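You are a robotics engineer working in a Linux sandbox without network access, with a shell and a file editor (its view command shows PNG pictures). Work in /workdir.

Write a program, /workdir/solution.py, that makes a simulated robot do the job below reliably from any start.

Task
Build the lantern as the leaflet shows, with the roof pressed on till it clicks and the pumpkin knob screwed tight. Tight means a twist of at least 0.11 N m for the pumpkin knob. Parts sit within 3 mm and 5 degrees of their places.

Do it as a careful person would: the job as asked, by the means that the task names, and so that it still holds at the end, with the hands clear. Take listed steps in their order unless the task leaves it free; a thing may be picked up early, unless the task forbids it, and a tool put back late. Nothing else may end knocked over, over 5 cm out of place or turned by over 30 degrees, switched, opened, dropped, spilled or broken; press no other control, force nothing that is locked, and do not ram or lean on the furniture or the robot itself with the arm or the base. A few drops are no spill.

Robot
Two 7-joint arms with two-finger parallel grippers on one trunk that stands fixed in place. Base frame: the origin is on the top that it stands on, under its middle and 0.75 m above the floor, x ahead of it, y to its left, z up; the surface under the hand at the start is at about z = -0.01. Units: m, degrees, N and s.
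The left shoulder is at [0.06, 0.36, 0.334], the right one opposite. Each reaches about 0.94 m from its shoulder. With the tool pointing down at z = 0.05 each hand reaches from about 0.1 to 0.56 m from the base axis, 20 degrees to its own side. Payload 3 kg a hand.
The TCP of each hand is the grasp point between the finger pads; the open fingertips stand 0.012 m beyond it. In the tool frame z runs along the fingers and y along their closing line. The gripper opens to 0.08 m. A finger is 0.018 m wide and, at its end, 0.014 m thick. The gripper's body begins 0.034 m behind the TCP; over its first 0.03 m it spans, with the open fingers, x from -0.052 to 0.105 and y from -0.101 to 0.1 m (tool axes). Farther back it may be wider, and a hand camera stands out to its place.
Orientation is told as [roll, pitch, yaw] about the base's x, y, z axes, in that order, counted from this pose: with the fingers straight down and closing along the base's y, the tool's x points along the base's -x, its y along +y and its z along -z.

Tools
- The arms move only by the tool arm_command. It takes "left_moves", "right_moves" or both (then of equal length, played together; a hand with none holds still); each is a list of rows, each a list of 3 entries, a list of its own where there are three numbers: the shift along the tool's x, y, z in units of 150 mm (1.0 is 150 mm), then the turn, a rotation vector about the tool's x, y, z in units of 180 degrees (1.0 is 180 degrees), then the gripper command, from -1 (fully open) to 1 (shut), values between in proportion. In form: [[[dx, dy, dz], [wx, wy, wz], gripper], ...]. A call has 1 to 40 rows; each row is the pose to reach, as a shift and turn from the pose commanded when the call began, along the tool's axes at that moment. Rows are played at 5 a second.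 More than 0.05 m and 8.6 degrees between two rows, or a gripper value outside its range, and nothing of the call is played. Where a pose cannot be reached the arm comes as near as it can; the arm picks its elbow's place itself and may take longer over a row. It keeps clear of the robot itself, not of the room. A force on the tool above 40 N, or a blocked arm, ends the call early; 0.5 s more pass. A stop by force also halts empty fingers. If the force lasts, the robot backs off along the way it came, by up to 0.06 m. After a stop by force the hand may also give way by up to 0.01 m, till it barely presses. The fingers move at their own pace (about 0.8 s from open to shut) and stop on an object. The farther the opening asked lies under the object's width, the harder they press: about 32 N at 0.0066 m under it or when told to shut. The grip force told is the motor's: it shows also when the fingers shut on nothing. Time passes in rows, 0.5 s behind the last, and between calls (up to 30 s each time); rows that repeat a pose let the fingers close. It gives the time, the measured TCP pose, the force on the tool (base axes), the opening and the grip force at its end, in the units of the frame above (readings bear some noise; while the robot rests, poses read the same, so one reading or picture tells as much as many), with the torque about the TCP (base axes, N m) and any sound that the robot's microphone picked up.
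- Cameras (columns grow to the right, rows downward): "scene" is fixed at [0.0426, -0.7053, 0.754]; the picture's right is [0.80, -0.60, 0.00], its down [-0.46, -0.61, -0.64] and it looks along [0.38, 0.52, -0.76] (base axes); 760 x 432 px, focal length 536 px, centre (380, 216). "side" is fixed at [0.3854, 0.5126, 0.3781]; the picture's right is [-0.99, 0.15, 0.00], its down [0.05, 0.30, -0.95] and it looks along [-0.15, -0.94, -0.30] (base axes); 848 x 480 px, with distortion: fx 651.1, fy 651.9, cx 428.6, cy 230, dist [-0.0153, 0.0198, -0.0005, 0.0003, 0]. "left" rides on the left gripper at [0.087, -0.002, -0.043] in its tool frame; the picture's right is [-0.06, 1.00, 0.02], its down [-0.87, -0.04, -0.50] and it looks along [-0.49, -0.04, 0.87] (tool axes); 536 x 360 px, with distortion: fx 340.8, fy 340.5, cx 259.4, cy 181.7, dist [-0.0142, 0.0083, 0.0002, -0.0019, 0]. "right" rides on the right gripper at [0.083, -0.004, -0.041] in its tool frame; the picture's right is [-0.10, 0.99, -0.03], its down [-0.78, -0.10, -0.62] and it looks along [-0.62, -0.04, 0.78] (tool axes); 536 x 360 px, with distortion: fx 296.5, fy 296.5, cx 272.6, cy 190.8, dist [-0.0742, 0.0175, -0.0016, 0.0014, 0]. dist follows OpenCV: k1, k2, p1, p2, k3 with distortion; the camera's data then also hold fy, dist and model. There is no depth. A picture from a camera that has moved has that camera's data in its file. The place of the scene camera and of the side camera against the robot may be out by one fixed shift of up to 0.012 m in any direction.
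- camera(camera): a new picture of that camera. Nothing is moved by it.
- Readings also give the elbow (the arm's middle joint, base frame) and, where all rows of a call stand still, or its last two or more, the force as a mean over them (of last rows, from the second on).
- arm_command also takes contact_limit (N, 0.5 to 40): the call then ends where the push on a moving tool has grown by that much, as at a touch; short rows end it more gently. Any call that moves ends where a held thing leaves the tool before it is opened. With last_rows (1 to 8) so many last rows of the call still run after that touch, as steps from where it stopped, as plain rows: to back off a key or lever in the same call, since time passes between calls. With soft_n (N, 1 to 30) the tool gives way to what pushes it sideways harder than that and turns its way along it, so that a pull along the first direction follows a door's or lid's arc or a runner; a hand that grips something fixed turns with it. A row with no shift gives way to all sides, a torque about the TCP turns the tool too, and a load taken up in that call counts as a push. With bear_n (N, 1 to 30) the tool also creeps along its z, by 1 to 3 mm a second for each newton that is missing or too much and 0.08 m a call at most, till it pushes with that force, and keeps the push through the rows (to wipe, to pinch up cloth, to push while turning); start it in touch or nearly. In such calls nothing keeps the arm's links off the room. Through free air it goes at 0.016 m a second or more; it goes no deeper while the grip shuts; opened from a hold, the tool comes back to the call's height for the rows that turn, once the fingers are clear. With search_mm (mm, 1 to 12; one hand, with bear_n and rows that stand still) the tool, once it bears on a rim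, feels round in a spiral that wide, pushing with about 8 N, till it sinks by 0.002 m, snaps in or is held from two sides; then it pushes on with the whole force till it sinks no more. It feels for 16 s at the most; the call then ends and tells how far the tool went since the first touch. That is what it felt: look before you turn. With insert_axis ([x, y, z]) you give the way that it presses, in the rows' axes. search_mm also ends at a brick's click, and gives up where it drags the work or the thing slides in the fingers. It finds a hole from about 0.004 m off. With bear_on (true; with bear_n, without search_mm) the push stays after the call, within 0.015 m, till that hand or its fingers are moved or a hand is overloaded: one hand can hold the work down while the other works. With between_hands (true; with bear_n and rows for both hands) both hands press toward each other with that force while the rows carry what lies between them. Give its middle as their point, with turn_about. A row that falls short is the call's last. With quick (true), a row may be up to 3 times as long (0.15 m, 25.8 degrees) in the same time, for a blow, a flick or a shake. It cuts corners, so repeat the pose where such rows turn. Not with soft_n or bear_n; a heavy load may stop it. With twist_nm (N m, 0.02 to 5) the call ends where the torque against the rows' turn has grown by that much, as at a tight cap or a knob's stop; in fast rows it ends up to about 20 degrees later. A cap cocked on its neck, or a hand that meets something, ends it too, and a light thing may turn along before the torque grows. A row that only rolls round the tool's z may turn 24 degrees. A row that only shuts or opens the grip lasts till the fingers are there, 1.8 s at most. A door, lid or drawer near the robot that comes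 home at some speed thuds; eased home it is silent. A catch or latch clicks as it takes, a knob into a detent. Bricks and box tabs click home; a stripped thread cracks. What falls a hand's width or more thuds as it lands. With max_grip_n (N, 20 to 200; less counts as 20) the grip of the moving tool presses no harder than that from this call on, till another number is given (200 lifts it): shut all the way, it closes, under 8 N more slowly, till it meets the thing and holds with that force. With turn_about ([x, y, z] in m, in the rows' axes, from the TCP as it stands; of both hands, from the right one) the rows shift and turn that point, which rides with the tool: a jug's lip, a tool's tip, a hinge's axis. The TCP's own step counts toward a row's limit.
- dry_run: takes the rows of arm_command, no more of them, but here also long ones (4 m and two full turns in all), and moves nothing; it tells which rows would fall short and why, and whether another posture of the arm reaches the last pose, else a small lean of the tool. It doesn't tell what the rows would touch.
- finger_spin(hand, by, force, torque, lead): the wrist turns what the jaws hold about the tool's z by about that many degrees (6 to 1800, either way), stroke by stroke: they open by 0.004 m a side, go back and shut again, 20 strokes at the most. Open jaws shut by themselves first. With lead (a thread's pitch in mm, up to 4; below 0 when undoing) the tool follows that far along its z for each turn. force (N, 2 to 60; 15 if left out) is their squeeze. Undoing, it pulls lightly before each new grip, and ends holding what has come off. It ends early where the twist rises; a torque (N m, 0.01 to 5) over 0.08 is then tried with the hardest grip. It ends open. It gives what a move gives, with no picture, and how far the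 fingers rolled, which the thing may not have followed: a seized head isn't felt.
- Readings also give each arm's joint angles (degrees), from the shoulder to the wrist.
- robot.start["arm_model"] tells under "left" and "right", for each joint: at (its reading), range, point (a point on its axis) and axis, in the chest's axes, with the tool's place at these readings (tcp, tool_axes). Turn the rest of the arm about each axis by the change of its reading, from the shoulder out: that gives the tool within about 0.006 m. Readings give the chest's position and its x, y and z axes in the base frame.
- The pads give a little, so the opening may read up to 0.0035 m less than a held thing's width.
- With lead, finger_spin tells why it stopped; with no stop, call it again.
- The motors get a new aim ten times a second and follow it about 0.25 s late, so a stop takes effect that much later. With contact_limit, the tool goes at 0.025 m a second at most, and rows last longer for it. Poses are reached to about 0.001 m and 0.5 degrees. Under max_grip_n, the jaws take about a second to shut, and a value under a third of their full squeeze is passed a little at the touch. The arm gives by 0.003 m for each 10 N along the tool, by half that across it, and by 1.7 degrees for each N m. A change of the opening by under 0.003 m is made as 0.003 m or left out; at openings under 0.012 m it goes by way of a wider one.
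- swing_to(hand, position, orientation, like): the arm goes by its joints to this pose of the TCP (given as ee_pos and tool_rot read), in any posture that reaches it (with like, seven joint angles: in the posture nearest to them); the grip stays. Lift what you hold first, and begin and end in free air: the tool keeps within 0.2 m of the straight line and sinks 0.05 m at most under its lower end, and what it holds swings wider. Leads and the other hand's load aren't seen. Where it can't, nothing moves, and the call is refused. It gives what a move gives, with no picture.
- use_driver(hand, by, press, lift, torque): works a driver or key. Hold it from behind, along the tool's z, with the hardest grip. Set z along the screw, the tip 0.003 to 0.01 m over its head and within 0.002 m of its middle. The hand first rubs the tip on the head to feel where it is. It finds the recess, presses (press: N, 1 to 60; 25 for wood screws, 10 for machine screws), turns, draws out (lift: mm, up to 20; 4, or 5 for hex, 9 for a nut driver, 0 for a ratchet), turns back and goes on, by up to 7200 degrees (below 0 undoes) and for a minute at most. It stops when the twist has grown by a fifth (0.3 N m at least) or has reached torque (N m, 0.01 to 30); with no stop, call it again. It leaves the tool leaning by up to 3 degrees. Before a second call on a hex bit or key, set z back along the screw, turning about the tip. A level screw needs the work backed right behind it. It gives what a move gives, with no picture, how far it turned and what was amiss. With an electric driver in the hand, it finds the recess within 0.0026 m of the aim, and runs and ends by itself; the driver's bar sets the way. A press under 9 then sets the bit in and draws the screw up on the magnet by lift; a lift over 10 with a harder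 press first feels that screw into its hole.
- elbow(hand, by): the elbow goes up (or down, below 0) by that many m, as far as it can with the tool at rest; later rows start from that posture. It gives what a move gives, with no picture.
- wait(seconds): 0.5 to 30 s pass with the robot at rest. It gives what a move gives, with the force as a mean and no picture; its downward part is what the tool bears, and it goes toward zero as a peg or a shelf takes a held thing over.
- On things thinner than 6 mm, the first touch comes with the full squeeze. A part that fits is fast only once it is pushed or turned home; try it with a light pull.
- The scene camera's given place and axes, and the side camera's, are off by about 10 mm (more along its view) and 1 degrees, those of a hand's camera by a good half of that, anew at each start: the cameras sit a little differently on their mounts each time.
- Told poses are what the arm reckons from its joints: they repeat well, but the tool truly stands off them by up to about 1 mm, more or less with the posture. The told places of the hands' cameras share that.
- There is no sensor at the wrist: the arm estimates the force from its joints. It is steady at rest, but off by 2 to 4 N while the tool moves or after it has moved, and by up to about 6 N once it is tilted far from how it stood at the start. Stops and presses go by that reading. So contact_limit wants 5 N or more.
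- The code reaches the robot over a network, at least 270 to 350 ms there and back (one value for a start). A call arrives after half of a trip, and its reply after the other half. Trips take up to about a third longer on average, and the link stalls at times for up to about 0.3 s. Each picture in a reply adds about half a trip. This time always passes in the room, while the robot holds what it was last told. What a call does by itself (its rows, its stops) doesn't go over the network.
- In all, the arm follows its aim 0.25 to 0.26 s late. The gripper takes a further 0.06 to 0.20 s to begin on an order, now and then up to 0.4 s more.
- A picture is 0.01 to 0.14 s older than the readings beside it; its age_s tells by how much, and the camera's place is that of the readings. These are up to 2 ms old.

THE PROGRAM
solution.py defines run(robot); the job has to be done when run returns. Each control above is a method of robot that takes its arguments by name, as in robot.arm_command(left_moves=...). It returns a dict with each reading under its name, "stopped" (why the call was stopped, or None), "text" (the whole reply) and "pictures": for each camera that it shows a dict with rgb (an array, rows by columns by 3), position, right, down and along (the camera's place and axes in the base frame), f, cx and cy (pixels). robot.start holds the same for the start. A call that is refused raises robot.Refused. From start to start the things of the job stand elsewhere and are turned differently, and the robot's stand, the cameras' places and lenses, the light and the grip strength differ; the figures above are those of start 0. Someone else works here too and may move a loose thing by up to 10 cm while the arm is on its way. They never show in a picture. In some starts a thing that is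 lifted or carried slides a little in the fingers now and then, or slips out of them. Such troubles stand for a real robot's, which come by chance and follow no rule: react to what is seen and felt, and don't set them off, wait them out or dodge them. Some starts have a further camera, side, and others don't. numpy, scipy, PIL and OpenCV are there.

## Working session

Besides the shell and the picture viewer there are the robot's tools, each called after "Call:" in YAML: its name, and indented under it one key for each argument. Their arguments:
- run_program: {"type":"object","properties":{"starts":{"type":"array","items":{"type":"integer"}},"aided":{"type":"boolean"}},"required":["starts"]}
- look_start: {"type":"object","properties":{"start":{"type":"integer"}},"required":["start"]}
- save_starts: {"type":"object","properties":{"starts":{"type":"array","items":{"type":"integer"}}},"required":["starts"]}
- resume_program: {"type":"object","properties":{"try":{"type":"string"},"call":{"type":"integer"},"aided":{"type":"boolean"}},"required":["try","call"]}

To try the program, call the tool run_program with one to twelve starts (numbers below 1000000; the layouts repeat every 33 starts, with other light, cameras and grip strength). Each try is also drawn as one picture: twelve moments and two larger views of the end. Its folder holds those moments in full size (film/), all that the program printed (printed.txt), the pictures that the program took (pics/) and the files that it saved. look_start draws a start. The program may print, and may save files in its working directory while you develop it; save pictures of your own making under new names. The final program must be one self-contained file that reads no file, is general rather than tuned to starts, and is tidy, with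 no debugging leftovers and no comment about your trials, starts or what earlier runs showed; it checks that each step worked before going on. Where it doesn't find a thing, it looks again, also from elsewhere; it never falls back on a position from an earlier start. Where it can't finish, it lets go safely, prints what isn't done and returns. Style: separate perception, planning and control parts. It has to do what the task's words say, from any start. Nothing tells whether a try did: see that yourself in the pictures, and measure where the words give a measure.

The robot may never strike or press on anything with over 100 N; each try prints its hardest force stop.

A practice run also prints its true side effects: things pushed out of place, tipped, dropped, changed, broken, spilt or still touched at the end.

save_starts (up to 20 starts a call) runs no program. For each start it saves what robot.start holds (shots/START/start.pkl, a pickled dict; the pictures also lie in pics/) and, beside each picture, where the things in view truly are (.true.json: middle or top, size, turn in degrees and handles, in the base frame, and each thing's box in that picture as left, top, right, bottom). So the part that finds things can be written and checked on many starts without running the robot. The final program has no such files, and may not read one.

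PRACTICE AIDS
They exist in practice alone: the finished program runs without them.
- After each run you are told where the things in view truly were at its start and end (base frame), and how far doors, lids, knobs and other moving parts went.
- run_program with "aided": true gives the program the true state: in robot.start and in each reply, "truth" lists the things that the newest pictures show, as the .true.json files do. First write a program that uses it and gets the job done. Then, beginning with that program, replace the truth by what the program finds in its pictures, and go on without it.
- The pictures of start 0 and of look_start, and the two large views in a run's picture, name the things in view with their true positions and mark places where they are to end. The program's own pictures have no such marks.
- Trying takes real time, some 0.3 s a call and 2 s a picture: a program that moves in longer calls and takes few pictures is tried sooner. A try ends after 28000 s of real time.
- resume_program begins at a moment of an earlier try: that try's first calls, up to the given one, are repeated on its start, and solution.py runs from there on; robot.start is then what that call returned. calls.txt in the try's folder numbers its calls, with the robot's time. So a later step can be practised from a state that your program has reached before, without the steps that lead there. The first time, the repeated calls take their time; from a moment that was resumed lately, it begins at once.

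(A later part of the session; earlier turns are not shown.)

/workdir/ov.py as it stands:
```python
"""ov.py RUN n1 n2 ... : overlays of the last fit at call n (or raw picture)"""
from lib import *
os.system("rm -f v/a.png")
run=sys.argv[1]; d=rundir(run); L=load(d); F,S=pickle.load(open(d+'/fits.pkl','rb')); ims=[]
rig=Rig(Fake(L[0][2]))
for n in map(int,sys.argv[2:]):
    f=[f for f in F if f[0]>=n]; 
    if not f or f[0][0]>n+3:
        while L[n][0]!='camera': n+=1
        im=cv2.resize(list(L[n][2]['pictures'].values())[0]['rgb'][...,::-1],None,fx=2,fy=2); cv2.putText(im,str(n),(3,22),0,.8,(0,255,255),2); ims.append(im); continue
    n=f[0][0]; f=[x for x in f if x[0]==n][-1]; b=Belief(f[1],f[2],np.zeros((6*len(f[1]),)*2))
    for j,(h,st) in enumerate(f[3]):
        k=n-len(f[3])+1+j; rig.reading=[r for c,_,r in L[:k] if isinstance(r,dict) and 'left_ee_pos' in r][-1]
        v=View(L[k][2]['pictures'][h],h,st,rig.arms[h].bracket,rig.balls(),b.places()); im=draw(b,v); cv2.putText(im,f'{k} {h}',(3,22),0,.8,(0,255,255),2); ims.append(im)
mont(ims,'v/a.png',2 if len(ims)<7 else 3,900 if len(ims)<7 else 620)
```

```bash
cd /workdir && ./seg 41_49 88 185 'camera|swing_to|sw [LR]' | cut -c1-190 | head -90
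```

```text
update *frame=278/319~28+183/221~37 holder=32/32~0+30/31~1 yellow=19/22~3+20/30~0 purple=9/10~1+13/30~4 green=35/38~2+14/18~1 orange=31/34~1+20/24~1 roof=0/0~0+71/71~0 *candle=88/97~9+26/52~
misfit candle [[-1.57 -0.07 -94.69] [-1.57 -0.06 -94.04] [-1.56 -0.07 -95.01] [-1.58 -0.06 -93.71]]
#96 go L [0.2546 -0.2246 0.0773] [0.3 -27.1 159.0] q [ 50 44 19 95 7 63 -139] F [0.0 -0.8 1.7] -0.14 g 0.0367 35.7
update *frame=175/324~149+123/165~35 holder=18/18~0+10/18~0 purple=0/0~0+12/15~0 orange=18/20~1+0/5~0 roof=0/0~0+70/70~0 *candle=0/0~0+29/39~5
misfit candle [[-0.03 0.25 -4.63] [-0.03 0.25 -4.36] [-0.03 0.25 -4.58] [-0.03 0.25 -4.41]]
#100 go L [0.2549 -0.225 0.0729] [0.2 -27.5 159.0] q [ 50 44 19 94 7 63 -139] F [0.1 -0.3 1.1] -0.15 g 0.0367 35.7
update *frame=169/318~149+120/161~33 holder=16/18~1+10/18~0 purple=0/0~0+8/12~0 orange=18/19~0+0/4~0 roof=0/0~0+70/70~0 *candle=0/0~0+30/39~5
misfit candle [[0.28 0.33 -0.44] [0.28 0.33 -0.37] [0.28 0.33 -0.36] [0.28 0.33 -0.44]]
#104 go L [0.2551 -0.2245 0.0725] [-0.3 -27.4 159.5] q [ 50 44 19 94 6 63 -138] F [0.7 -0.4 1.0] -0.02 g 0.0367 36.1
update *frame=187/318~131+121/161~31 holder=18/18~0+9/16~0 purple=0/0~0+8/12~0 orange=17/19~2+0/5~0 roof=0/0~0+70/70~0 *candle=0/0~0+31/39~5
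misfit candle [[-0.26 -0.47 -0.19] [-0.26 -0.47 -0.31] [-0.26 -0.47 -0.34] [-0.26 -0.47 -0.16]]
#108 go L [0.2548 -0.2245 0.0727] [0.2 -27.9 159.3] q [ 50 45 20 94 7 63 -138] F [-0.1 0.6 0.3] 0.03 g 0.0367 35.7
update *frame=174/319~145+119/160~34 holder=18/18~0+10/18~0 purple=0/0~0+9/12~0 orange=21/21~0+0/4~0 roof=0/0~0+70/70~0 *candle=0/0~0+30/38~5
misfit candle [[0.55 -0.33 -0.35] [0.55 -0.33 -0.4] [0.55 -0.33 -0.26] [0.55 -0.33 -0.5]]
#112 go L [0.2549 -0.2252 0.072] [0.0 -27.3 159.1] q [ 50 45 20 94 6 63 -138] F [0.5 -0.5 0.0] -0.23 g 0.0367 36.1
update *frame=173/321~148+119/161~34 holder=17/17~0+9/16~0 purple=0/0~0+7/11~0 orange=17/18~0+0/3~0 roof=0/0~0+70/70~0 *candle=0/0~0+25/38~9
misfit candle [[-0.2 0.4 -0.09] [-0.2 0.4 -0.08] [-0.2 0.4 -0.14] [-0.2 0.4 -0.03]]
#116 go L [0.2551 -0.2247 0.0724] [-0.1 -27.6 159.4] q [ 51 44 19 94 7 63 -138] F [-0.1 -0.6 2.1] -0.19 g 0.0367 36.2
update *frame=172/320~147+122/162~32 holder=17/18~0+10/17~0 purple=0/0~0+8/12~0 orange=20/20~0+0/4~0 roof=0/0~0+70/70~0 *candle=0/0~0+31/38~4
misfit candle [[-0.16 -0.23 -0.64] [-0.16 -0.23 -0.7] [-0.16 -0.23 -0.71] [-0.16 -0.23 -0.63]]
#120 go L [0.2549 -0.2248 0.0652] [-0.1 -27.6 159.4] q [ 51 45 19 94 7 62 -139] F [-0.8 -0.1 1.9] -0.1 g 0.0367 36.2
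update *frame=163/308~141+110/158~31 holder=16/17~0+9/12~0 orange=16/17~1+0/2~0 roof=0/0~0+70/70~0 *candle=0/0~0+18/29~2
update *frame=181/308~122+111/160~32 holder=16/17~0+9/12~0 orange=16/17~1+0/2~0 roof=0/0~0+70/70~0 *candle=0/0~0+22/31~6
depth candle [[-0.31 -0.16 -6.34] [-0.31 -0.16 -6.2] [-0.31 -0.17 -6.48] [-0.31 -0.16 -6.06]]
#124 go L [0.2552 -0.2249 0.076] [-0.1 -27.6 159.4] q [ 50 44 19 94 7 63 -138] F [0.3 0.2 -0.1] -0.18 g 0.0367 35.6
update *frame=172/324~152+125/165~34 holder=17/18~0+10/18~0 purple=0/0~0+9/13~0 orange=20/20~0+0/4~0 roof=0/0~0+70/70~0 *candle=0/0~0+29/39~7
misfit candle [[-0.84 0.12 -0.39] [-0.84 0.12 -0.07] [-0.83 0.12 -0.59] [-0.84 0.12 0.14]]
#128 go L [0.255 -0.2252 0.0756] [0.3 -28.6 159.1] q [ 50 45 20 93 7 64 -139] F [0.8 -0.7 -0.3] -0.27 g 0.0367 36.0
update *frame=209/325~116+123/166~36 holder=17/18~0+12/20~0 purple=0/0~0+9/13~0 orange=19/20~0+0/5~0 roof=0/0~0+70/70~0 *candle=0/0~0+28/39~8
misfit candle [[0.37 0.31 -3.76] [0.37 0.31 -3.62] [0.37 0.31 -3.63] [0.37 0.31 -3.75]]
#132 go L [0.2553 -0.2246 0.0721] [-0.1 -28.7 159.2] q [ 50 45 20 93 7 64 -139] F [0.6 -0.8 0.4] -0.2 g 0.0367 36.2
update *frame=158/316~158+122/163~33 holder=17/18~0+9/18~0 purple=0/0~0+8/11~0 orange=20/20~0+0/5~0 roof=0/0~0+70/70~0 *candle=0/0~0+29/36~4
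misfit candle [[0.31 -0.59 -0.26] [0.31 -0.59 -0.44] [0.31 -0.59 -0.29] [0.31 -0.59 -0.4]]
#136 go L [0.2555 -0.2251 0.072] [0.0 -28.5 159.4] q [ 50 45 20 93 7 64 -138] F [0.4 -1.7 0.7] -0.28 g 0.0364 36.5
update *frame=177/321~143+121/163~33 holder=17/18~0+9/18~0 purple=0/0~0+8/11~0 orange=20/20~0+0/4~0 roof=0/0~0+70/70~0 *candle=0/0~0+20/36~12
update *frame=178/321~141+122/164~34 holder=17/18~0+9/17~0 purple=0/0~0+8/11~0 orange=20/20~0+0/4~0 roof=0/0~0+70/70~0 *candle=0/0~0+23/34~8
misfit candle [[-0.12 0.18 -3.41] [-0.12 0.18 -3.44] [-0.12 0.18 -3.45] [-0.12 0.18 -3.4]]
#140 go L [0.2556 -0.2247 0.0686] [-0.1 -28.7 159.2] q [ 49 46 20 93 6 64 -138] F [0.7 -0.6 1.5] -0.18 g 0.0364 36.0
update *frame=186/312~121+114/159~33 holder=16/17~0+9/15~0 orange=17/18~1+0/5~0 roof=0/0~0+70/70~0 *candle=0/0~0+18/35~14
update *frame=194/310~111+114/160~33 holder=16/17~0+9/15~0 orange=17/18~1+0/5~0 roof=0/0~0+70/70~0 *candle=0/0~0+22/32~6
misfit candle [[0.43 -0.5 -4.17] [0.43 -0.5 -4.6] [0.43 -0.5 -4.08] [0.43 -0.5 -4.69]]
#144 go L [0.2548 -0.2253 0.067] [-0.1 -27.4 159.3] q [ 51 45 18 94 7 63 -139] F [0.2 0.0 6.4] -0.24 g 0.0364 36.1
update *frame=167/309~137+113/159~33 holder=16/17~0+9/15~0 orange=16/17~1+0/2~0 roof=0/0~0+70/70~0 *candle=0/0~0+21/32~8
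misfit candle [[0.28 0.44 -3.07] [0.28 0.44 -3.1] [0.28 0.44 -3.13] [0.28 0.44 -3.04]]
#148 go L [0.2565 -0.2255 0.0669] [0.5 -27.4 159.1] q [ 50 45 19 94 7 62 -139] F [-0.1 -1.1 1.3] -0.27 g 0.0364 35.8 {'stopped': "stopped in row 8 (left hand): the force on the tool changed 
#149 go L [0.2566 -0.2257 0.0823] [0.5 -27.5 159.1] q [ 50 44 19 94 7 63 -139] F [0.8 -0.5 -1.0] -0.27 g 0.0364 36.2
Setback: the candle met something on the way to its seat
STEP candle at 149 cpu 48
#151 go L [0.2564 -0.2251 0.1517] [0.6 -27.4 159.1] q [ 48 37 21 94 8 70 -137] F [0.0 -0.7 -1.1] -0.34 g 0.0364 36.3
#153 dry_run left {}
update *frame=293/343~25+179/220~40 holder=25/26~0+30/32~0 yellow=20/22~2+20/31~0 purple=6/6~0+15/30~3 green=32/35~1+12/19~0 orange=31/32~0+19/23~0 roof=0/0~0+73/73~0 *candle=41/85~44+20/48~
update *frame=293/331~24+179/220~40 holder=26/26~0+30/32~0 yellow=20/22~2+18/29~0 purple=6/6~0+14/30~2 green=32/34~1+12/14~0 orange=31/32~0+18/20~0 roof=0/0~0+73/73~0 *candle=66/110~41+25/47
misfit candle [[2.21 -1.03 -85.58] [2.2 -0.97 -87.63] [2.29 -1.08 -84.92] [2.12 -0.92 -88.29]]
#163 go L [0.2517 -0.2234 0.0794] [0.2 -21.7 159.3] q [ 58 40 11 99 11 57 -140] F [-0.1 -0.8 0.5] -0.13 g 0.0364 35.5
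update *frame=174/324~150+133/171~32 holder=19/20~0+15/20~1 purple=0/0~0+12/18~1 orange=15/15~0+0/6~0 roof=0/0~0+73/73~0 *candle=0/0~0+24/45~11
update *frame=183/324~139+131/170~33 holder=19/20~0+14/19~1 purple=0/0~0+12/18~1 orange=15/15~0+0/6~0 roof=0/0~0+73/73~0 *candle=0/0~0+30/46~8
misfit candle [[-0.71 -0.17 -4.73] [-0.72 -0.14 -3.35] [-0.68 -0.19 -5.17] [-0.76 -0.12 -2.92]]
#167 go L [0.254 -0.225 0.0747] [0.3 -25.5 159.3] q [ 58 42 10 96 13 61 -142] F [-0.2 -0.2 1.1] -0.19 g 0.0364 35.7
update *frame=171/322~151+125/165~33 holder=18/18~0+10/19~0 purple=0/0~0+7/12~0 orange=17/17~0+0/4~0 roof=0/0~0+73/73~0 *candle=0/0~0+30/39~4
misfit candle [[0.51 0.27 -0.28] [0.51 0.27 -0.04] [0.51 0.27 -0.24] [0.51 0.27 -0.08]]
#171 go L [0.2552 -0.2256 0.0747] [-0.2 -26.0 159.2] q [ 58 42 11 95 12 62 -142] F [-0.8 -2.0 1.7] -0.13 g 0.0364 36.0
update *frame=174/322~148+122/165~36 holder=17/17~0+9/18~0 purple=0/0~0+6/12~0 orange=17/18~0+0/3~0 roof=0/0~0+73/73~0 *candle=0/0~0+28/39~7
misfit candle [[-0.2 0.09 -0.26] [-0.2 0.09 -0.37] [-0.2 0.09 -0.38] [-0.2 0.09 -0.25]]
#175 go L [0.255 -0.2255 0.0677] [-0.2 -26.0 159.2] q [ 58 43 11 94 12 62 -142] F [-0.2 -1.2 0.5] -0.08 g 0.0364 36.3
update *frame=195/315~119+113/161~35 holder=17/18~0+8/14~0 orange=15/16~1+0/1~0 roof=0/0~0+73/73~0 *candle=0/0~0+19/31~2
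update *frame=196/314~117+115/163~34 holder=17/18~0+8/14~0 orange=15/16~1+0/1~0 roof=0/0~0+73/73~0 *candle=0/0~0+21/32~7
depth candle [[-0.1 0.02 3.98] [-0.1 0.02 3.9] [-0.1 0.02 3.85] [-0.1 0.02 4.02]]
#179 go L [0.2552 -0.2254 0.0669] [-0.1 -26.1 159.1] q [ 58 43 11 94 12 62 -142] F [-0.4 -0.8 3.6] -0.13 g 0.0364 35.4
#180 go L [0.2551 -0.2255 0.0656] [-0.1 -25.6 159.1] q [ 58 43 11 95 12 61 -142] F [-0.4 -0.8 1.2] -0.09 g 0.0504 0.1
#181 go L [0.2737 -0.2316 0.1215] [-0.1 -25.6 159.1] q [ 56 40 11 92 12 68 -141] F [0.0 -0.4 0.4] -0.33 g 0.0504 0.0
update frame=275/377~98+144/181~35 holder=17/22~0+23/24~0 yellow=19/23~4+13/18~0 purple=6/6~0+14/26~3 green=18/20~2+10/26~1 orange=20/21~0+23/27~0 roof=0/0~0+74/74~0 *candle=45/51~5+38/55~7
seated candle [[-0.16 0.14 0.04] [-0.16 0.14 -0.04] [-0.16 0.14 -0.0] [-0.16 0.14 0.0]]
STEP yellow pane at 184 cpu 57
PLAN yellow pane [('left' 'yellow' 2.3 3 [0.0 0.0 71.0] [0.0 0.0 -1.0] [-63 10 0 -155 0 165 35]) None]
#185 go L [0.2738 -0.2316 0.1214] [-0.1 -25.6 159.1] q [ 56 40 11 92 12 68 -141] F [0.0 -0.4 0.3] -0.34 g 0.0256 0.0
```

```bash
cd /workdir && python3 ov.py 41_49 95 123
```

```text
(no output)
```

View /workdir/v/a.png

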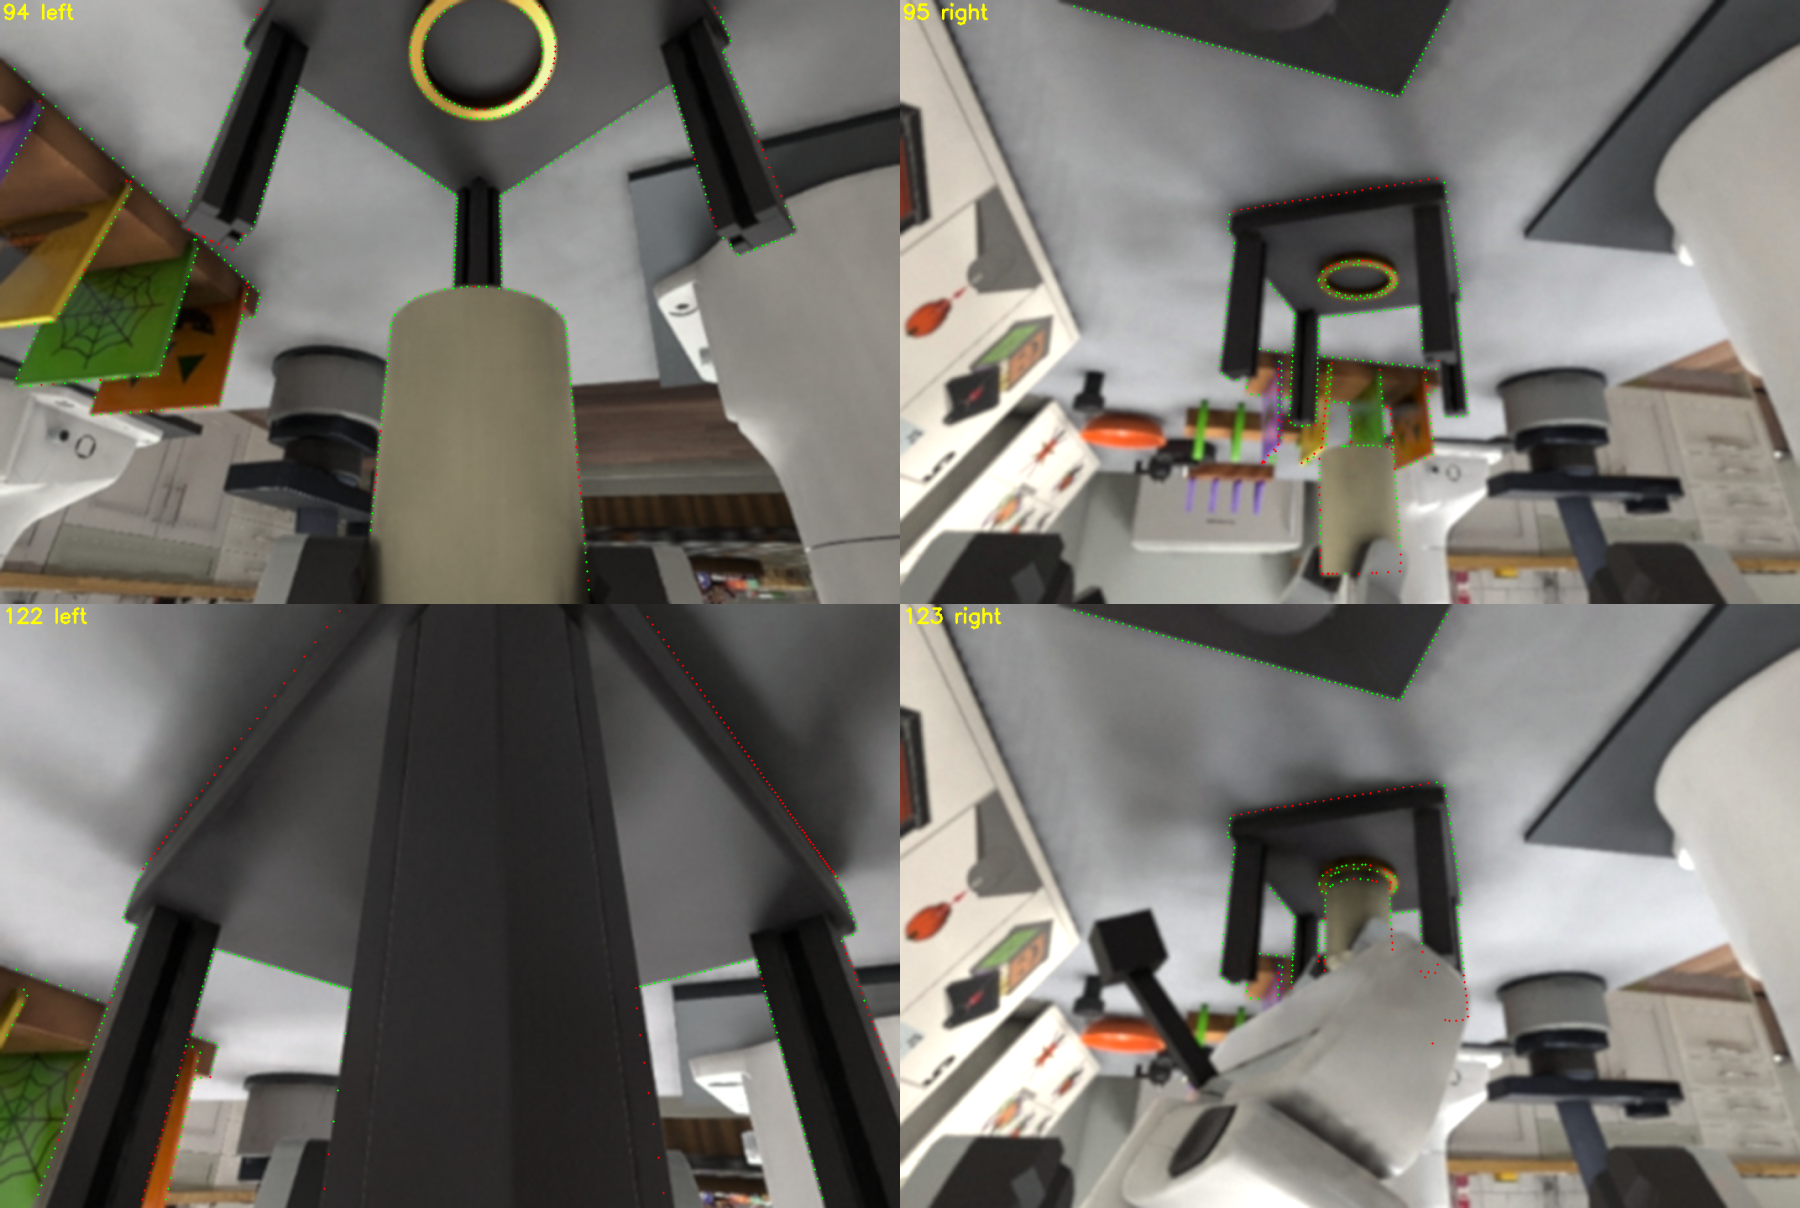

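```bash
cd /workdir && cat src/31_grasps.py src/32_planner.py
```

```text
# height: of the grip on the part; lift: of the part over its seat when it arrives; entry: how deep it goes in.
Handling = namedtuple("Handling", "height lift entry")
HANDLING = {"candle": Handling(0.046, 0.11, RING_TOP - FLOOR),
            "roof": Handling(0.047, 0.05, POST_TOP - ROOF_SEAT),
            "knob": Handling(0.013, 0.045, STUD_TOP - BOSS_TOP),
            **dict.fromkeys(PANES, Handling(0.065, 0.11, POST_TOP - FLOOR))}
APPROACH, RETREAT, NEAR, HOP, HOVER = 0.085, 0.045, 0.03, 0.015, 0.005
STROKE, LEAD = np.linspace(60, -60, 7) * DEG, MM / (2 * np.pi)  # the knob's turn for each grip, and its thread
FINGERTIPS = np.array([0.009, 0.01, 0.012])  # a corner of the shut fingers, in the tool's frame

# Ways to hold a part where it has that width, plainest first: for each cost, a row of tool poses in the part's frame.
Grips = namedtuple("Grips", "width costs tools")


def opening_for(width):
    return float(np.clip(width + 0.013, 0.026, 0.08)) if width else 0.0


def backed(tool, distance):
    return tool @ pose(-distance * UP)


def both_ways(*values):
    return np.unique(np.outer(values, (-1, 1)))


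def mixes(*choices):
    """One array for each set of choices; together they run through all combinations."""
    return np.array(list(itertools.product(*choices))).T


def spins(count):
    return pose(rot=turn(2, np.arange(count) * 2 * np.pi / count))


def holds_at(x, z, tilt, roll, back):
    """Tool poses that point at (x, 0, z) from above, tilted, rolled and drawn back; in millimetres and degrees."""
    return (pose(np.column_stack([x, 0 * x, z]) * MM, turn(0, roll * DEG) @ turn(1, tilt * DEG))
            @ pose(np.outer(back, MM * UP), TOOL_DOWN))


def grasps(name):
    """The grips with which a part can be set down."""
    if name in PANES:
        tilts, rolls, shifts, backs = (0, 10, 20, 30, 45), (0,), (0, 15, 28), (0, 6)
    elif name == "knob":
        tilts, rolls, shifts, backs = (0, 10, 18, 24, 28, 36, 44, 48, 52), (0, 8), (0, 4), (3.5, 7.5)
    elif name == "candle":
        tilts, rolls, shifts, backs = (0, 15, 25, 35, 45, 60), (0,), (0, 4), (0, 7)
    else:
        tilts, rolls, shifts, backs = (0, 10, 20), (0,), (0,), (0, 2.5)
    x, z, tilt, roll, back = mixes(both_ways(*shifts), [HANDLING[name].height / MM],
                                   both_ways(*tilts), both_ways(*rolls), backs)
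    costs = 0.3 * (tilt != 0) + (tilt / 40) ** 2 + abs(roll) / 15 + np.sqrt(abs(x) / 30) + (back - backs[0]) / 8
    holds = holds_at(x, z, tilt, roll, back)[np.argsort(costs), None]
    lowest = holds[..., 2, 3] - abs(holds[..., 2, :3]) @ (FINGERTIPS + (0, opening_for(WIDTHS[name]) / 2 + 0.004, 0))
    holds = shifted(holds, (ROOF_TOP * (name == "roof") + 0.0018 - lowest[..., None]).clip(0) * UP)
    return Grips(WIDTHS[name], np.sort(costs), spins(2 if name in PANES else 24) @ holds)


def plain_grasp(name):
    return grasps(name).tools[0, 0]


def makeshift_grasps(name):
    """Further sets of grips, for a part that lies badly or goes from hand to hand.

    The first set comes from all sides. A pane has a second, by its edges, for when it lies flat.
    """
    def grips(width, xs, zs, tilts=range(0, 360, 15), rolls=(0,), backs=(0,)):
        holds = holds_at(*mixes(xs, zs, tilts, rolls, backs))
        holds = holds[between(carried(holds, Arm.HAND), SHAPES[name].balls) > -0.004]
        return Grips(width, np.full(len(holds), 3.0), holds[:, None] @ spins(2))

    if name in PANES:
        return [grips(WIDTHS[name], both_ways(0, 32), (12, 38.5, 65)),
                grips(PANE_TOP, both_ways(0, 16, 30), (38.5,), (0,), both_ways(90), (10.7,))]
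    if name == "knob":
        slants = np.array(sorted(both_ways(*range(60, 180, 10)), key=lambda slant: abs(slant - 14)))
        tools = spins(24) @ holds_at(*mixes((0,), (13,), slants, (0,), (5,)))[:, None]
        return [Grips(WIDTHS[name], (abs(slants - 14) / 80) ** 3, tools)]
    return [] if name == "roof" else [grips(WIDTHS[name], (0,), (10, 27), backs=(3.5,))]


def attitudes(name, grasp):
    """The poses in which a held part may be left on a spot. The knob is righted in stages if need be."""
    wrist = unit(-grasp[:3, 2] * (1, 1, 0))
    leans = [0, *np.linspace(*KNOB_LEANS[1:], 8)] if name == "knob" else [0]
    return [laid_down(name, pose(), np.cos(lean) * UP + np.sin(lean) * wrist) for lean in leans]


def sliding_grips(name, place, way):
    """Slanted grips that are only good for sliding a part that way over the table.

    The candle is taken by its top. On the knob or a lying pane the shut fingertips are set, from just above.
    """
    if name == "candle":
        x, z, tilt, roll, back = mixes(both_ways(4), (49,), range(-60, 61, 10), both_ways(0, 10, 20), (6,))
        width, tools = 0.041, spins(72) @ holds_at(x, z, tilt, roll, back)[:, None]
    else:
        spot = 0.011 * UP - 0.007 * way
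        if name in PANES:
            spot = 0.002 * UP + 0.026 * unit(way - (way @ place[:3, 1]) * place[:3, 1])
        tilt, roll = mixes(range(-50, 51, 10), both_ways(0, 14, 21, 28, 35))
        hands = spins(72) @ pose(rot=turn(0, roll * DEG) @ turn(1, tilt * DEG) @ TOOL_DOWN)[:, None]
        hover = pose(apply(place, SHAPES[name].solids[0].middle) + spot + HOVER * UP)
        width, tools = 0.0, inverse(place) @ hover @ hands @ pose(np.sign(hands[..., 2, :3].round(3)) * FINGERTIPS)
    costs = (tilt / 35) ** 2 + abs(roll) / 20
    return Grips(width, np.sort(costs), tools[np.argsort(costs)])


# A hand holds the named part with the grasp and brings it to the place; the postures start with a hover.
Move = namedtuple("Move", "cost hand name width grasp place postures")
HOPELESS = 20  # the cost of a move for which there is no way


def cheapest(moves):
    return min(filter(None, moves), key=lambda move: move.cost, default=None)


def price(move, most=np.inf):
    return most if move is None else min(move.cost, most)


def batches(costs, size):
    """Slices of growing length through rising costs, each with its least cost."""
    start, most = 0, 16 * size
    while start < len(costs):
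        yield costs[start], slice(start, start + size)
        start, size = start + size, min(2 * size, most)


def best_move(name, grips, place, judge):
    """The cheapest move with one of the grips, or None. The judge gives costs and postures for a hand and holds."""
    best = None
    for (least, batch), hand in itertools.product(batches(grips.costs, 1), HANDS):
        if least > price(best):
            break
        costs, postures = judge(hand, grips.tools[batch])
        costs += grips.costs[batch, None]
        k = np.unravel_index(costs.argmin(), costs.shape)
        if costs[k] < price(best):
            best = Move(costs[k], hand, name, grips.width, grips.tools[batch][k], place, postures[k])
    return best


class Planner:
    """Chooses hands, grasps, postures and points of view."""

    def __init__(self, arms, scene):
        self.arms, self.scene = arms, scene
        self.refused = {hand: [] for hand in HANDS}
        shapes = np.array([(0, -25, 0, -115, 0, 95, 0), (0, -10, 0, -50, 0, 80, 0)]) * DEG
        self.parks = {hand: np.array([shape + np.eye(7)[0] * arm.outward * bearing * DEG
                                      for shape in shapes for bearing in (0, 25, 50, 75, 100)])
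                      for hand, arm in arms.items()}

    def space(self, hand, opening, other_q=None, without=(), wary=False):
        """The room for one arm and its load; with no posture given, the other arm is expected to make way."""
        arm, neighbour, scene = self.arms[hand], self.arms[other(hand)], self.scene
        fixed, held = [POLE, neighbour.foot], scene.held(hand)
        if other_q is not None:
            fixed.append(neighbour.balls(other_q).reshape(-1, 4) + (0, 0, 0, 0.01))
        load = carried(inverse(scene.grasp(held)), SHAPES[held].balls) if held and held not in without else []
        plates = [arm.plate, neighbour.plate] if scene.caution else []
        points = np.vstack([scene.obstacles([held, *without], wary), POLE_FOOT.skin, *plates])
        return Space(arm, opening, load, points, scene.level() if scene.mapped else TALLEST,
                     np.vstack(fixed), np.vstack([arm.keep_out, neighbour.keep_out]))

    def room_between(self, hand, postures, other_postures):
        """The gap between a run of postures of the hand's arm and each of the other arm's postures."""
        balls = self.arms[hand].balls(postures)
        return np.stack([between(balls, rest).min(-1) for rest in self.arms[other(hand)].balls(other_postures)], -1)

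    def resting_postures(self, hand, q, other_postures):
        """The postures in which the arm is out of the other's way, best first."""
        parks = self.parks[hand]
        costs = (3 * crowding(self.room_between(other(hand), other_postures, parks), 0.02, 0.15)
                 + 0.3 * np.linalg.norm(parks - q, axis=1))
        return parks[np.argsort(costs)[:np.isfinite(costs).sum()]]

    def _reach(self, hand, space, track, roll=0.0):
        tracks = np.stack(track, -3)
        flat = tracks.reshape((-1,) + tracks.shape[-3:])
        costs, postures = space.reach(flat, roll)
        live = np.isfinite(costs)
        costs[live] += crowding(self.room_between(hand, postures[live], self.parks[other(hand)]).max(-1), 0.025, 0.07)
        for tool in self.refused[hand]:
            costs += 8 * ramp(np.linalg.norm((flat[:, -1] - tool) * (1, 1, 1, 15), axis=(1, 2)), 0.5, 0)
        return costs.reshape(tracks.shape[:-3]), postures.reshape(tracks.shape[:-2] + (7,))

    def _picks(self, hand, space, name, source, holds):
        tools = source @ holds
        costs, postures = self._reach(hand, space, [backed(tools, APPROACH), backed(tools, NEAR),
                                                    shifted(tools, HOP * UP), tools])
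        live = np.isfinite(costs) & (tools[..., 2, 2] > -0.999) & (name not in PANES)
        for distance in (NEAR, APPROACH):
            swept = carried(shifted(source, HOP * UP - distance * tools[live, :3, 2]), SHAPES[name].balls)
            costs[live] += crowding(space.gaps(swept).min(-1), -0.003, 0.005)
        return costs, postures

    def _placings(self, hand, space, name, tools, final):
        screwed = final and name == "knob"
        track = [shifted(tools, share * HANDLING[name].lift * UP) for share in (1, 0.4, 0)]
        costs, postures = self._reach(hand, space, track, screwed * (STROKE[0] + 10 * DEG))
        if final and name in ("roof", "knob"):
            square = (tools[..., 2, 2] < -np.cos(7 * DEG))
            costs += np.where(square, 0, np.inf if screwed else 4)
        if screwed:
            costs += crowding(space.hand_room(tools[..., None, :, :] @ pose(rot=turn(2, STROKE))).min(-1), 0.003, 0.025)
        return costs, postures

    def _arrivals(self, hand, space, name, goal, holds, final=True):
        """The cost of setting the part down with each of the holds, turned in the best of the ways that look alike."""
        costs = self._placings(hand, space, name, goal @ holds, final)[0]
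        return np.tile(costs.reshape(len(costs), SYMMETRY[name], -1).min(1), SYMMETRY[name])

    def transfer(self, name, source, goal, final=True, grips=None):
        """The best way to take the part at the source and set it down at the goal; either may be left out."""
        grips = grips or grasps(name)
        spaces = {hand: self.space(hand, opening_for(grips.width), without=[name]) for hand in HANDS}
        if name == "knob" and final and goal is not None:
            grips = Grips(grips.width, grips.costs[:1], grips.tools[:1])

        def judge(hand, holds):
            costs, postures = np.zeros(holds.shape[:2]), np.zeros(holds.shape[:2])
            if source is not None:
                costs, postures = self._picks(hand, spaces[hand], name, source, holds)
            live = np.isfinite(costs).any(1)
            if goal is not None and live.any():
                costs[live] += self._arrivals(hand, spaces[hand], name, goal, holds[live], final)
            return costs, postures

        return best_move(name, grips, goal, judge)

    def retrieve(self, name):
        """The best way to get the part into a hand at all."""
        best = None
        for grips in (grasps(name), *makeshift_grasps(name)):
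            if grips.costs[0] < price(best):
                best = cheapest([best, self.transfer(name, self.scene.place(name), None, grips=grips)])
        return best

    def set_down(self, hand, name, width, grasp, place, final, attitude=pose()):
        """The best way for the hand to have the part at the place with that grasp, or None."""
        goals = place @ spins(SYMMETRY[name]) @ attitude
        costs, postures = self._placings(hand, self.space(hand, width + 0.01, without=[name]), name, goals @ grasp, final)
        k = costs.argmin()
        return Move(costs[k], hand, name, width, grasp, goals[k], postures[k]) if costs[k] < np.inf else None

    def floor_plan(self, without):
        """All that stands on the table but for one thing, as seen from above."""
        feet = [arm.shoulder + 0.08 * spins(48)[:, :3, 0] for arm in self.arms.values()]
        return cKDTree(np.vstack([self.scene.obstacles([without]), POLE_FOOT.skin, *feet])[:, :2])

    def free_spots(self, name, count=8):
        """Places where the part could stand clear of everything and is easy to reach."""
        spots = table_grid([(0.1, -0.75), (0.46, 0.3)], 0.01, self.scene.level()).reshape(-1, 3)
        room = self.floor_plan(name).query(spots[:, :2])[0] - np.linalg.norm(SHAPES[name].skin[:, :2], axis=1).max()
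        reaches = np.array([np.linalg.norm((spots - arm.shoulder)[:, :2], axis=1) for arm in self.arms.values()])
        cost = crowding(room, 0.01, 0.07) + crowding(reaches.min(0), 0.2, 0.34) + ramp(reaches.max(0), 0.68, 0.79)
        chosen = []
        while len(chosen) < count and np.isfinite(cost).any():
            chosen.append(spots[cost.argmin()])
            cost[np.linalg.norm(spots - chosen[-1], axis=1) < 0.07] = np.inf
        return [pose(spot) for spot in chosen]

    def relay(self, name):
        """The best way to bring the part to a free spot from which it can be fitted."""
        source, seat = self.scene.place(name), self.scene.seat(name)
        best, pick = None, price(self.transfer(name, source, None))
        onward = [(price(self.transfer(name, spot, seat)), spot) for spot in self.free_spots(name) if pick < np.inf]
        for cost, spot in sorted(onward, key=lambda entry: entry[0]):
            if cost + pick + 1 < price(best):
                move = self.transfer(name, source, spot, False)
                if cost + price(move) < price(best):
                    best = move._replace(cost=cost + move.cost)
        return best

    def _meeting(self, name, holds):
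        """Moves that bring the hands to the part in the air, each hand with its (width, grasp); or None."""
        wrists = [backed(holds[hand][1], 0.2)[:3, 3] for hand in HANDS]
        across, sideways = unit(wrists[0] - wrists[1]), np.array([0, 1.0, 0])
        x, y, z, swivel, spin = mixes((0.28, 0.4), both_ways(0, 0.12), (0.22, 0.36), both_ways(0, 30), range(0, 360, 30))
        facing = rot_exp(np.pi * unit(across + sideways + 1e-6))
        places = (pose(np.column_stack([x, y, z]), turn(2, swivel * DEG) @ turn(1, spin * DEG) @ facing)
                  @ pose(-SHAPES[name].middle))
        costs, postures = 2 * z, {hand: np.zeros((len(z), 2, 7)) for hand in HANDS}
        for hand, (width, grasp) in holds.items():
            live = np.isfinite(costs)
            track = [backed(places[live] @ grasp, distance) for distance in (APPROACH, 0)]
            extra, postures[hand][live] = self._reach(hand, self.space(hand, 0.08, without=[name]), track)
            costs[live] += extra
        for k in np.argsort(costs)[:np.isfinite(costs).sum()]:
            left, right = (self.arms[hand].balls(postures[hand][k]) for hand in HANDS)
            if min(between(a[:, :Arm.LINK_BALLS], b.reshape(-1, 4)).min() for a, b in ((left, right), (right, left))) > 0.04:
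                return [Move(costs[k], hand, name, *holds[hand], places[k], postures[hand][k]) for hand in holds]
        return None

    def handover(self, giver, name):
        """Moves of the giver and the taker that leave the part in a grasp for its seat, or else with its top free."""
        scene, taker, options = self.scene, other(giver), []
        held, opening = scene.grasp(name), opening_for(WIDTHS[name])
        giving = np.vstack([carried(backed(held, distance), self.arms[giver].gripper(opening_for(scene.held_width)))
                            for distance in (0, NEAR)])
        for last, grips in zip((True, False), (grasps(name), *makeshift_grasps(name))):
            rooms = [between(carried(backed(grips.tools, distance), self.arms[taker].gripper(opening)), giving)
                     for distance in (0, NEAR, APPROACH)]
            costs = grips.costs[:, None] + 3 * crowding(np.min(rooms, axis=0), 0.008, 0.03)
            live = np.isfinite(costs).any(1)
            if last and live.any():
                space = self.space(taker, opening, without=[name])
                costs[live] += self._arrivals(taker, space, name, scene.seat(name), grips.tools[live])
            elif not last:
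                costs += 3 - grips.tools[..., 2, 2]
            options += [(costs[k], grips.tools[k]) for k in zip(*np.nonzero(costs < np.inf))]
        meetings = (self._meeting(name, {giver: (scene.held_width, held), taker: (WIDTHS[name], grasp)})
                    for _, grasp in sorted(options, key=lambda option: option[0])[:10])
        return next(filter(None, meetings), None)

    def trouble(self, name):
        """How hard it is to get the part to its seat. A pane cannot be set down on the way, only handed over."""
        seat = self.scene.seat(name)
        direct = price(self.transfer(name, self.scene.place(name), seat)) if name in PANES else np.inf
        if direct < 8:
            return direct
        return min(direct, price(self.retrieve(name), HOPELESS) + 6 * (name in PANES)
                   + 2 * price(self.transfer(name, None, seat), HOPELESS))

    def _drag(self, carrier, handle, shift):
        """The best way to shift a thing, by itself or by a part that stands in it."""
        source = self.scene.place(handle)
        grips = sliding_grips(handle, source, unit(shift)) if handle == carrier else grasps(handle)
        spaces = {(hand, part): self.space(hand, opening_for(grips.width), without=[part])
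                  for hand in HANDS for part in {carrier, handle}}

        def judge(hand, holds):
            tools = source @ holds
            track = [backed(tools, APPROACH), backed(shifted(tools, shift + HOP * UP), RETREAT),
                     shifted(tools, shift), shifted(tools, shift / 2), tools]
            costs, postures = self._reach(hand, spaces[hand, carrier], track)
            return costs + crowding(spaces[hand, handle].hand_room(tools), 0.002, 0.025), postures

        return best_move(handle, grips, shifted(source, shift), judge)

    def _shifts(self, carrier, length):
        """Shifts that keep a thing clear of the others. The holder goes only lengthwise and stays near its place."""
        place = self.scene.belief.place(carrier)
        homeward = (self.scene.homes[carrier] - place[:3, 3]) * (1, 1, 0)
        if carrier == "holder":
            shifts = np.outer(both_ways(0.6, 1) * length, place[:3, 1])
            shifts = shifts[np.linalg.norm(shifts - homeward, axis=1) < 0.043]
        else:
            shifts = homeward * (carrier == "frame") + length * spins(8 if carrier == "frame" else 16)[:, :3, 0]
        plan, skin = self.floor_plan(carrier), apply(place, SHAPES[carrier].balls[:, :3])
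        tracks = skin + np.linspace(0, 1, 4)[:, None, None] * shifts[:, None, None]
        close = ramp(plan.query(tracks[..., :2])[0], 0.012, 0)
        return shifts[np.all([(x <= x[:, :1] + 0.1).all(1) for x in (close.max(2), close.sum(2))], axis=0)]

    def _eased(self, name, carrier, shift):
        """The trouble with the part after that shift of the carrier."""
        belief = self.scene.belief
        start, belief.poses[carrier] = belief.poses[carrier], shifted(belief.poses[carrier], shift)
        trouble, belief.poses[carrier] = self.trouble(name), start
        return trouble

    def shove(self, name):
        """A short drag of the part itself, the holder or the frame that makes the part much easier to fit, or None."""
        belief, now = self.scene.belief, self.trouble(name)
        pane, stuck = name in PANES, now >= HOPELESS
        slides = {"candle": now > 12, "knob": now > 12 and not self.scene.caution, "roof": False}.get(
            name, stuck and abs(belief.place(name)[2, 1]) > 0.8)
        stages = ([[(name, 0.04), (name, 0.06)], [(name, 0.1)]] * bool(slides and belief.parents[name] == "table")
                  + [[("holder", 0.04), ("frame", 0.036)]] * bool(now > (5 if pane else 9))
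                  + [[("frame", 0.07)], [("frame", 0.11)]] * bool(stuck))
        handles = {"holder": belief.children("holder"), name: [name],
                   "frame": ["roof"] if "roof" in belief.children("frame") else belief.children("frame")}
        for stage in stages:
            options = [(self._eased(name, carrier, shift), carrier, shift) for carrier, length in stage
                       if handles[carrier] for shift in self._shifts(carrier, length)]
            for trouble, carrier, shift in sorted(options, key=lambda option: option[0]):
                if trouble < now - (8 if stuck else 2):
                    move = cheapest(self._drag(carrier, handle, shift) for handle in handles[carrier])
                    if price(move) < now - 1:
                        return move
        return None

    def viewpoints(self, hand, q, other_postures, targets, distance, wish):
        """Postures from which the hand's camera sees the target points, best first.

        The wish gives a cost to each direction from the targets to the camera.
        """
        arm, middle = self.arms[hand], targets.mean(0)
        space = self.space(hand, 0.08, other_postures)
        bearing, rise, far = mixes(range(0, 360, 20), (14, 27, 42, 58, 75), (1, 1.3, 1.75))
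        outward = (turn(2, bearing * DEG) @ turn(1, -rise * DEG))[:, :, 0]
        eyes = middle + distance * far[:, None] * outward
        rays = targets[:, None] + np.linspace(0.05, 0.9, 16)[:, None] * (eyes[:, None] - targets)[:, :, None]
        rays = np.pad(rays, ((0, 0),) * 3 + ((0, 1),))
        neighbour = self.arms[other(hand)]
        bodies = np.vstack([neighbour.foot, neighbour.balls(other_postures[-1], neighbour.hand)])
        hidden = (between(rays, bodies) < 0.003) | (space.gaps(rays[:, :, 7:]).min(-1) < 0.007)
        merits = np.repeat(wish(outward) + 5 * hidden.mean(1) + 1.5 * (far - 1), 6)
        tools = (looking(eyes, middle, -UP)[:, None] @ spins(6) @ inverse(arm.bracket)).reshape(-1, 4, 4)
        merits += crowding(space.hand_room(tools), 0.02, space.PLENTY)
        order, found = np.argsort(merits)[:np.isfinite(merits).sum()], []
        for least, batch in batches(merits[order], 40):
            if sum(cost < least + 1 for cost, _ in found) >= 4:
                break
            costs, postures = space.reach(tools[order[batch], None])
            costs += merits[order[batch]] + 0.12 * np.linalg.norm(postures[:, 0] - q, axis=1)
            costs += crowding(space.arm_room(postures[:, 0]), 0.025, space.PLENTY)
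            found += [entry for entry in zip(costs, postures[:, 0]) if entry[0] < np.inf]
        return [posture for _, posture in sorted(found, key=lambda entry: entry[0])[:6]]
```

```bash
cd /workdir && grep -n "def hides" -A14 src/10_shapes.py; grep -n "PLAN candle\|PLAN shove" runs/041_start49/printed.txt runs/041_start115/printed.txt runs/041_start82/printed.txt runs/041_start53/printed.txt runs/041_start86/printed.txt| cut -c1-330
```

```text
75:    def hides(self, eye, points):
76-        return self.first_hit(eye, points)[0] < 1
77-
78-    def outline(self, eye, spacing, rim, others=()):
79-        """The visible colour borders: points, outward directions and the colours inside.
80-
81-        Each of the other shapes around comes with this shape's pose in its frame.
82-        """
83-        solids = [s for s in self.solids if s is self.solids[0] or s.breadth > 3.5 * rim]
84-        pieces = [s.outline(eye, spacing) for s in solids]
85-        points, outward = (np.vstack(x) for x in zip(*pieces))
86-        colours = np.concatenate([np.full(len(p[0]), s.colour) for p, s in zip(pieces, solids)])
87-        shown, shapes = np.ones(len(points), bool), [(self, pose())] * (len(self.solids) > 1) + list(others)
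88-        for shape, relative in others:
89-            inside = (points - 0.3 * rim * outward)[shown]
runs/041_start49/printed.txt:57:  PLAN candle [('left', 'candle', 4.6, 38, [3.0, 6.0, 52.0], [-0.2, -0.4, -0.9], [-62, 36, -28, -129, -29, 182, 67]), ('left', 'candle', 3.7, 38, [0.0, 0.0, 46.0], [-0.0, -0.4, -0.9], [-79, 37, 0, -119, 83, 185, -73])]
runs/041_start49/printed.txt:376:  PLAN shove [('right', 'orange', 2.5, 3, [28.0, 0.0, 65.0], [-0.5, 0.0, -0.9], [78, 22, 0, -132, -3, 124, -3])]
runs/041_start49/printed.txt:700:  PLAN shove [('right', 'knob', 7.4, 0, [-6.0, -3.0, 47.0], [-0.7, -0.3, -0.6], [-67, 14, 36, -172, -57, 124, -123])]
runs/041_start49/printed.txt:735:  PLAN shove [('right', 'knob', 15.4, 0, [-6.0, 1.0, 47.0], [-0.7, 0.2, -0.6], [-66, 14, 35, -172, -57, 124, -123])]
runs/041_start49/printed.txt:829:  PLAN shove [('right', 'knob', 5.5, 0, [-4.0, -7.0, 46.0], [-0.1, -0.6, -0.8], [78, 67, -65, -172, 74, 106, 9])]
runs/041_start49/printed.txt:866:  PLAN shove [('right', 'knob', 5.6, 0, [2.0, -7.0, 47.0], [-0.5, -0.7, -0.6], [-37, 15, 6, -166, -34, 125, 37])]
runs/041_start115/printed.txt:57:  PLAN candle [('left', 'candle', 4.9, 38, [2.0, 7.0, 52.0], [-0.1, -0.4, -0.9], [-53, 40, -24, -121, 81, 179, -45]), ('left', 'candle', 4.1, 38, [0.0, 4.0, 46.0], [-0.0, -0.4, -0.9], [-85, 37, 7, -120, 77, 188, -69])]
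runs/041_start115/printed.txt:295:  PLAN shove [('right', 'orange', 2.5, 3, [28.0, 0.0, 65.0], [-0.5, 0.0, -0.9], [78, 21, 0, -132, -3, 123, -3])]
runs/041_start115/printed.txt:521:  PLAN shove [('right', 'knob', 6.6, 0, [-2.0, -10.0, 46.0], [-0.8, -0.1, -0.6], [-37, 13, 6, -169, -40, 127, 29])]
runs/041_start115/printed.txt:565:  PLAN shove [('right', 'knob', 6.7, 0, [-10.0, -0.0, 46.0], [-0.3, 0.7, -0.6], [-37, 13, 5, -169, -40, 127, 29])]
runs/041_start115/printed.txt:614:  PLAN shove [('right', 'knob', 6.3, 0, [26.0, -9.0, 33.0], [-0.3, -0.4, -0.8], [87, 85, -64, -172, 82, 84, 9])]
runs/041_start115/printed.txt:665:  PLAN shove [('right', 'knob', 4.9, 0, [35.0, 2.0, 14.0], [-0.5, 0.0, -0.9], [82, 53, -62, -172, 54, 126, -191])]
runs/041_start82/printed.txt:57:  PLAN candle [('left', 'candle', 3.6, 38, [0.0, 0.0, 46.0], [-0.0, -0.4, -0.9], [-79, 37, 1, -119, 83, 185, -73]), ('left', 'candle', 3.6, 38, [0.0, 0.0, 46.0], [-0.0, -0.4, -0.9], [-79, 37, 1, -119, 83, 185, -73])]
runs/041_start82/printed.txt:82:  PLAN candle [('left', 'candle', 0.0, 38, [0.0, 0.0, 46.0], [0.0, 0.0, -1.0], [-59, 31, 2, -124, -2, 155, -41]), None]
runs/041_start82/printed.txt:346:  PLAN shove [('right', 'orange', 2.7, 3, [28.0, 0.0, 65.0], [-0.5, 0.0, -0.9], [77, 22, 0, -132, -3, 124, -3])]
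runs/041_start82/printed.txt:566:  PLAN shove [('right', 'knob', 8.0, 0, [-6.0, -3.0, 47.0], [-0.7, -0.3, -0.6], [-67, 14, 36, -172, -56, 124, -123])]
runs/041_start82/printed.txt:603:  PLAN shove [('right', 'knob', 15.9, 0, [-4.0, 5.0, 47.0], [-0.4, 0.6, -0.6], [-67, 14, 36, -172, -57, 124, -123])]
runs/041_start82/printed.txt:645:  PLAN shove [('right', 'knob', 6.6, 0, [-7.0, -5.0, 46.0], [-0.4, -0.4, -0.8], [86, 82, -63, -172, 83, 88, 9])]
runs/041_start82/printed.txt:653:  PLAN shove [('right', 'knob', 6.6, 0, [-7.0, -5.0, 46.0], [-0.4, -0.4, -0.8], [86, 82, -63, -172, 83, 88, 9])]
runs/041_start82/printed.txt:683:  PLAN shove [('right', 'knob', 14.3, 0, [-4.0, 5.0, 47.0], [-0.4, 0.6, -0.6], [-63, 14, 34, -172, -54, 125, -123])]
runs/041_start82/printed.txt:692:  PLAN shove [('right', 'knob', 14.5, 0, [2.0, 8.0, 46.0], [0.0, 0.6, -0.8], [86, 82, -63, -172, 83, 87, 9])]
runs/041_start82/printed.txt:728:  PLAN shove [('right', 'knob', 18.3, 0, [-7.0, 0.0, 47.0], [-0.4, 0.7, -0.6], [-46, 12, 17, -171, -46, 128, -127])]
runs/041_start82/printed.txt:770:  PLAN shove [('right', 'knob', 7.0, 0, [32.0, -6.0, 24.0], [-0.5, -0.7, -0.4], [-44, 11, 20, -171, -28, 129, -127])]
runs/041_start82/printed.txt:810:  PLAN shove [('right', 'knob', 4.5, 0, [34.0, -6.0, 12.0], [-0.7, -0.7, -0.3], [61, 34, -65, -170, 43, 124, 17])]
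runs/041_start82/printed.txt:853:  PLAN shove [('right', 'knob', 3.6, 0, [19.0, -7.0, -15.0], [-0.6, -0.7, 0.4], [-19, 10, -3, -169, -10, 132, 39])]
runs/041_start82/printed.txt:892:  PLAN shove [('right', 'knob', 3.3, 0, [24.0, -9.0, -11.0], [-0.1, -0.3, 0.9], [82, 71, -70, -169, 77, 89, -11])]
runs/041_start53/printed.txt:57:  PLAN candle [('left', 'candle', 2.3, 38, [0.0, 0.0, 46.0], [-0.1, -0.2, -1.0], [-61, 56, -15, -82, 7, 149, 31]), None]
runs/041_start53/printed.txt:347:  PLAN shove [('left', 'orange', 3.3, 3, [-28.0, 0.0, 65.0], [0.3, -0.0, -0.9], [-70, 20, -9, -134, 16, 135, 11])]
runs/041_start86/printed.txt:53:  PLAN candle [('left', 'candle', 2.3, 38, [0.0, 0.0, 46.0], [-0.1, -0.2, -1.0], [-61, 56, -15, -82, 7, 149, 31]), None]
runs/041_start86/printed.txt:308:  PLAN shove [('left', 'orange', 3.4, 3, [-28.0, 0.0, 65.0], [0.3, -0.0, -0.9], [-70, 21, -9, -134, 16, 135, 11])]
```

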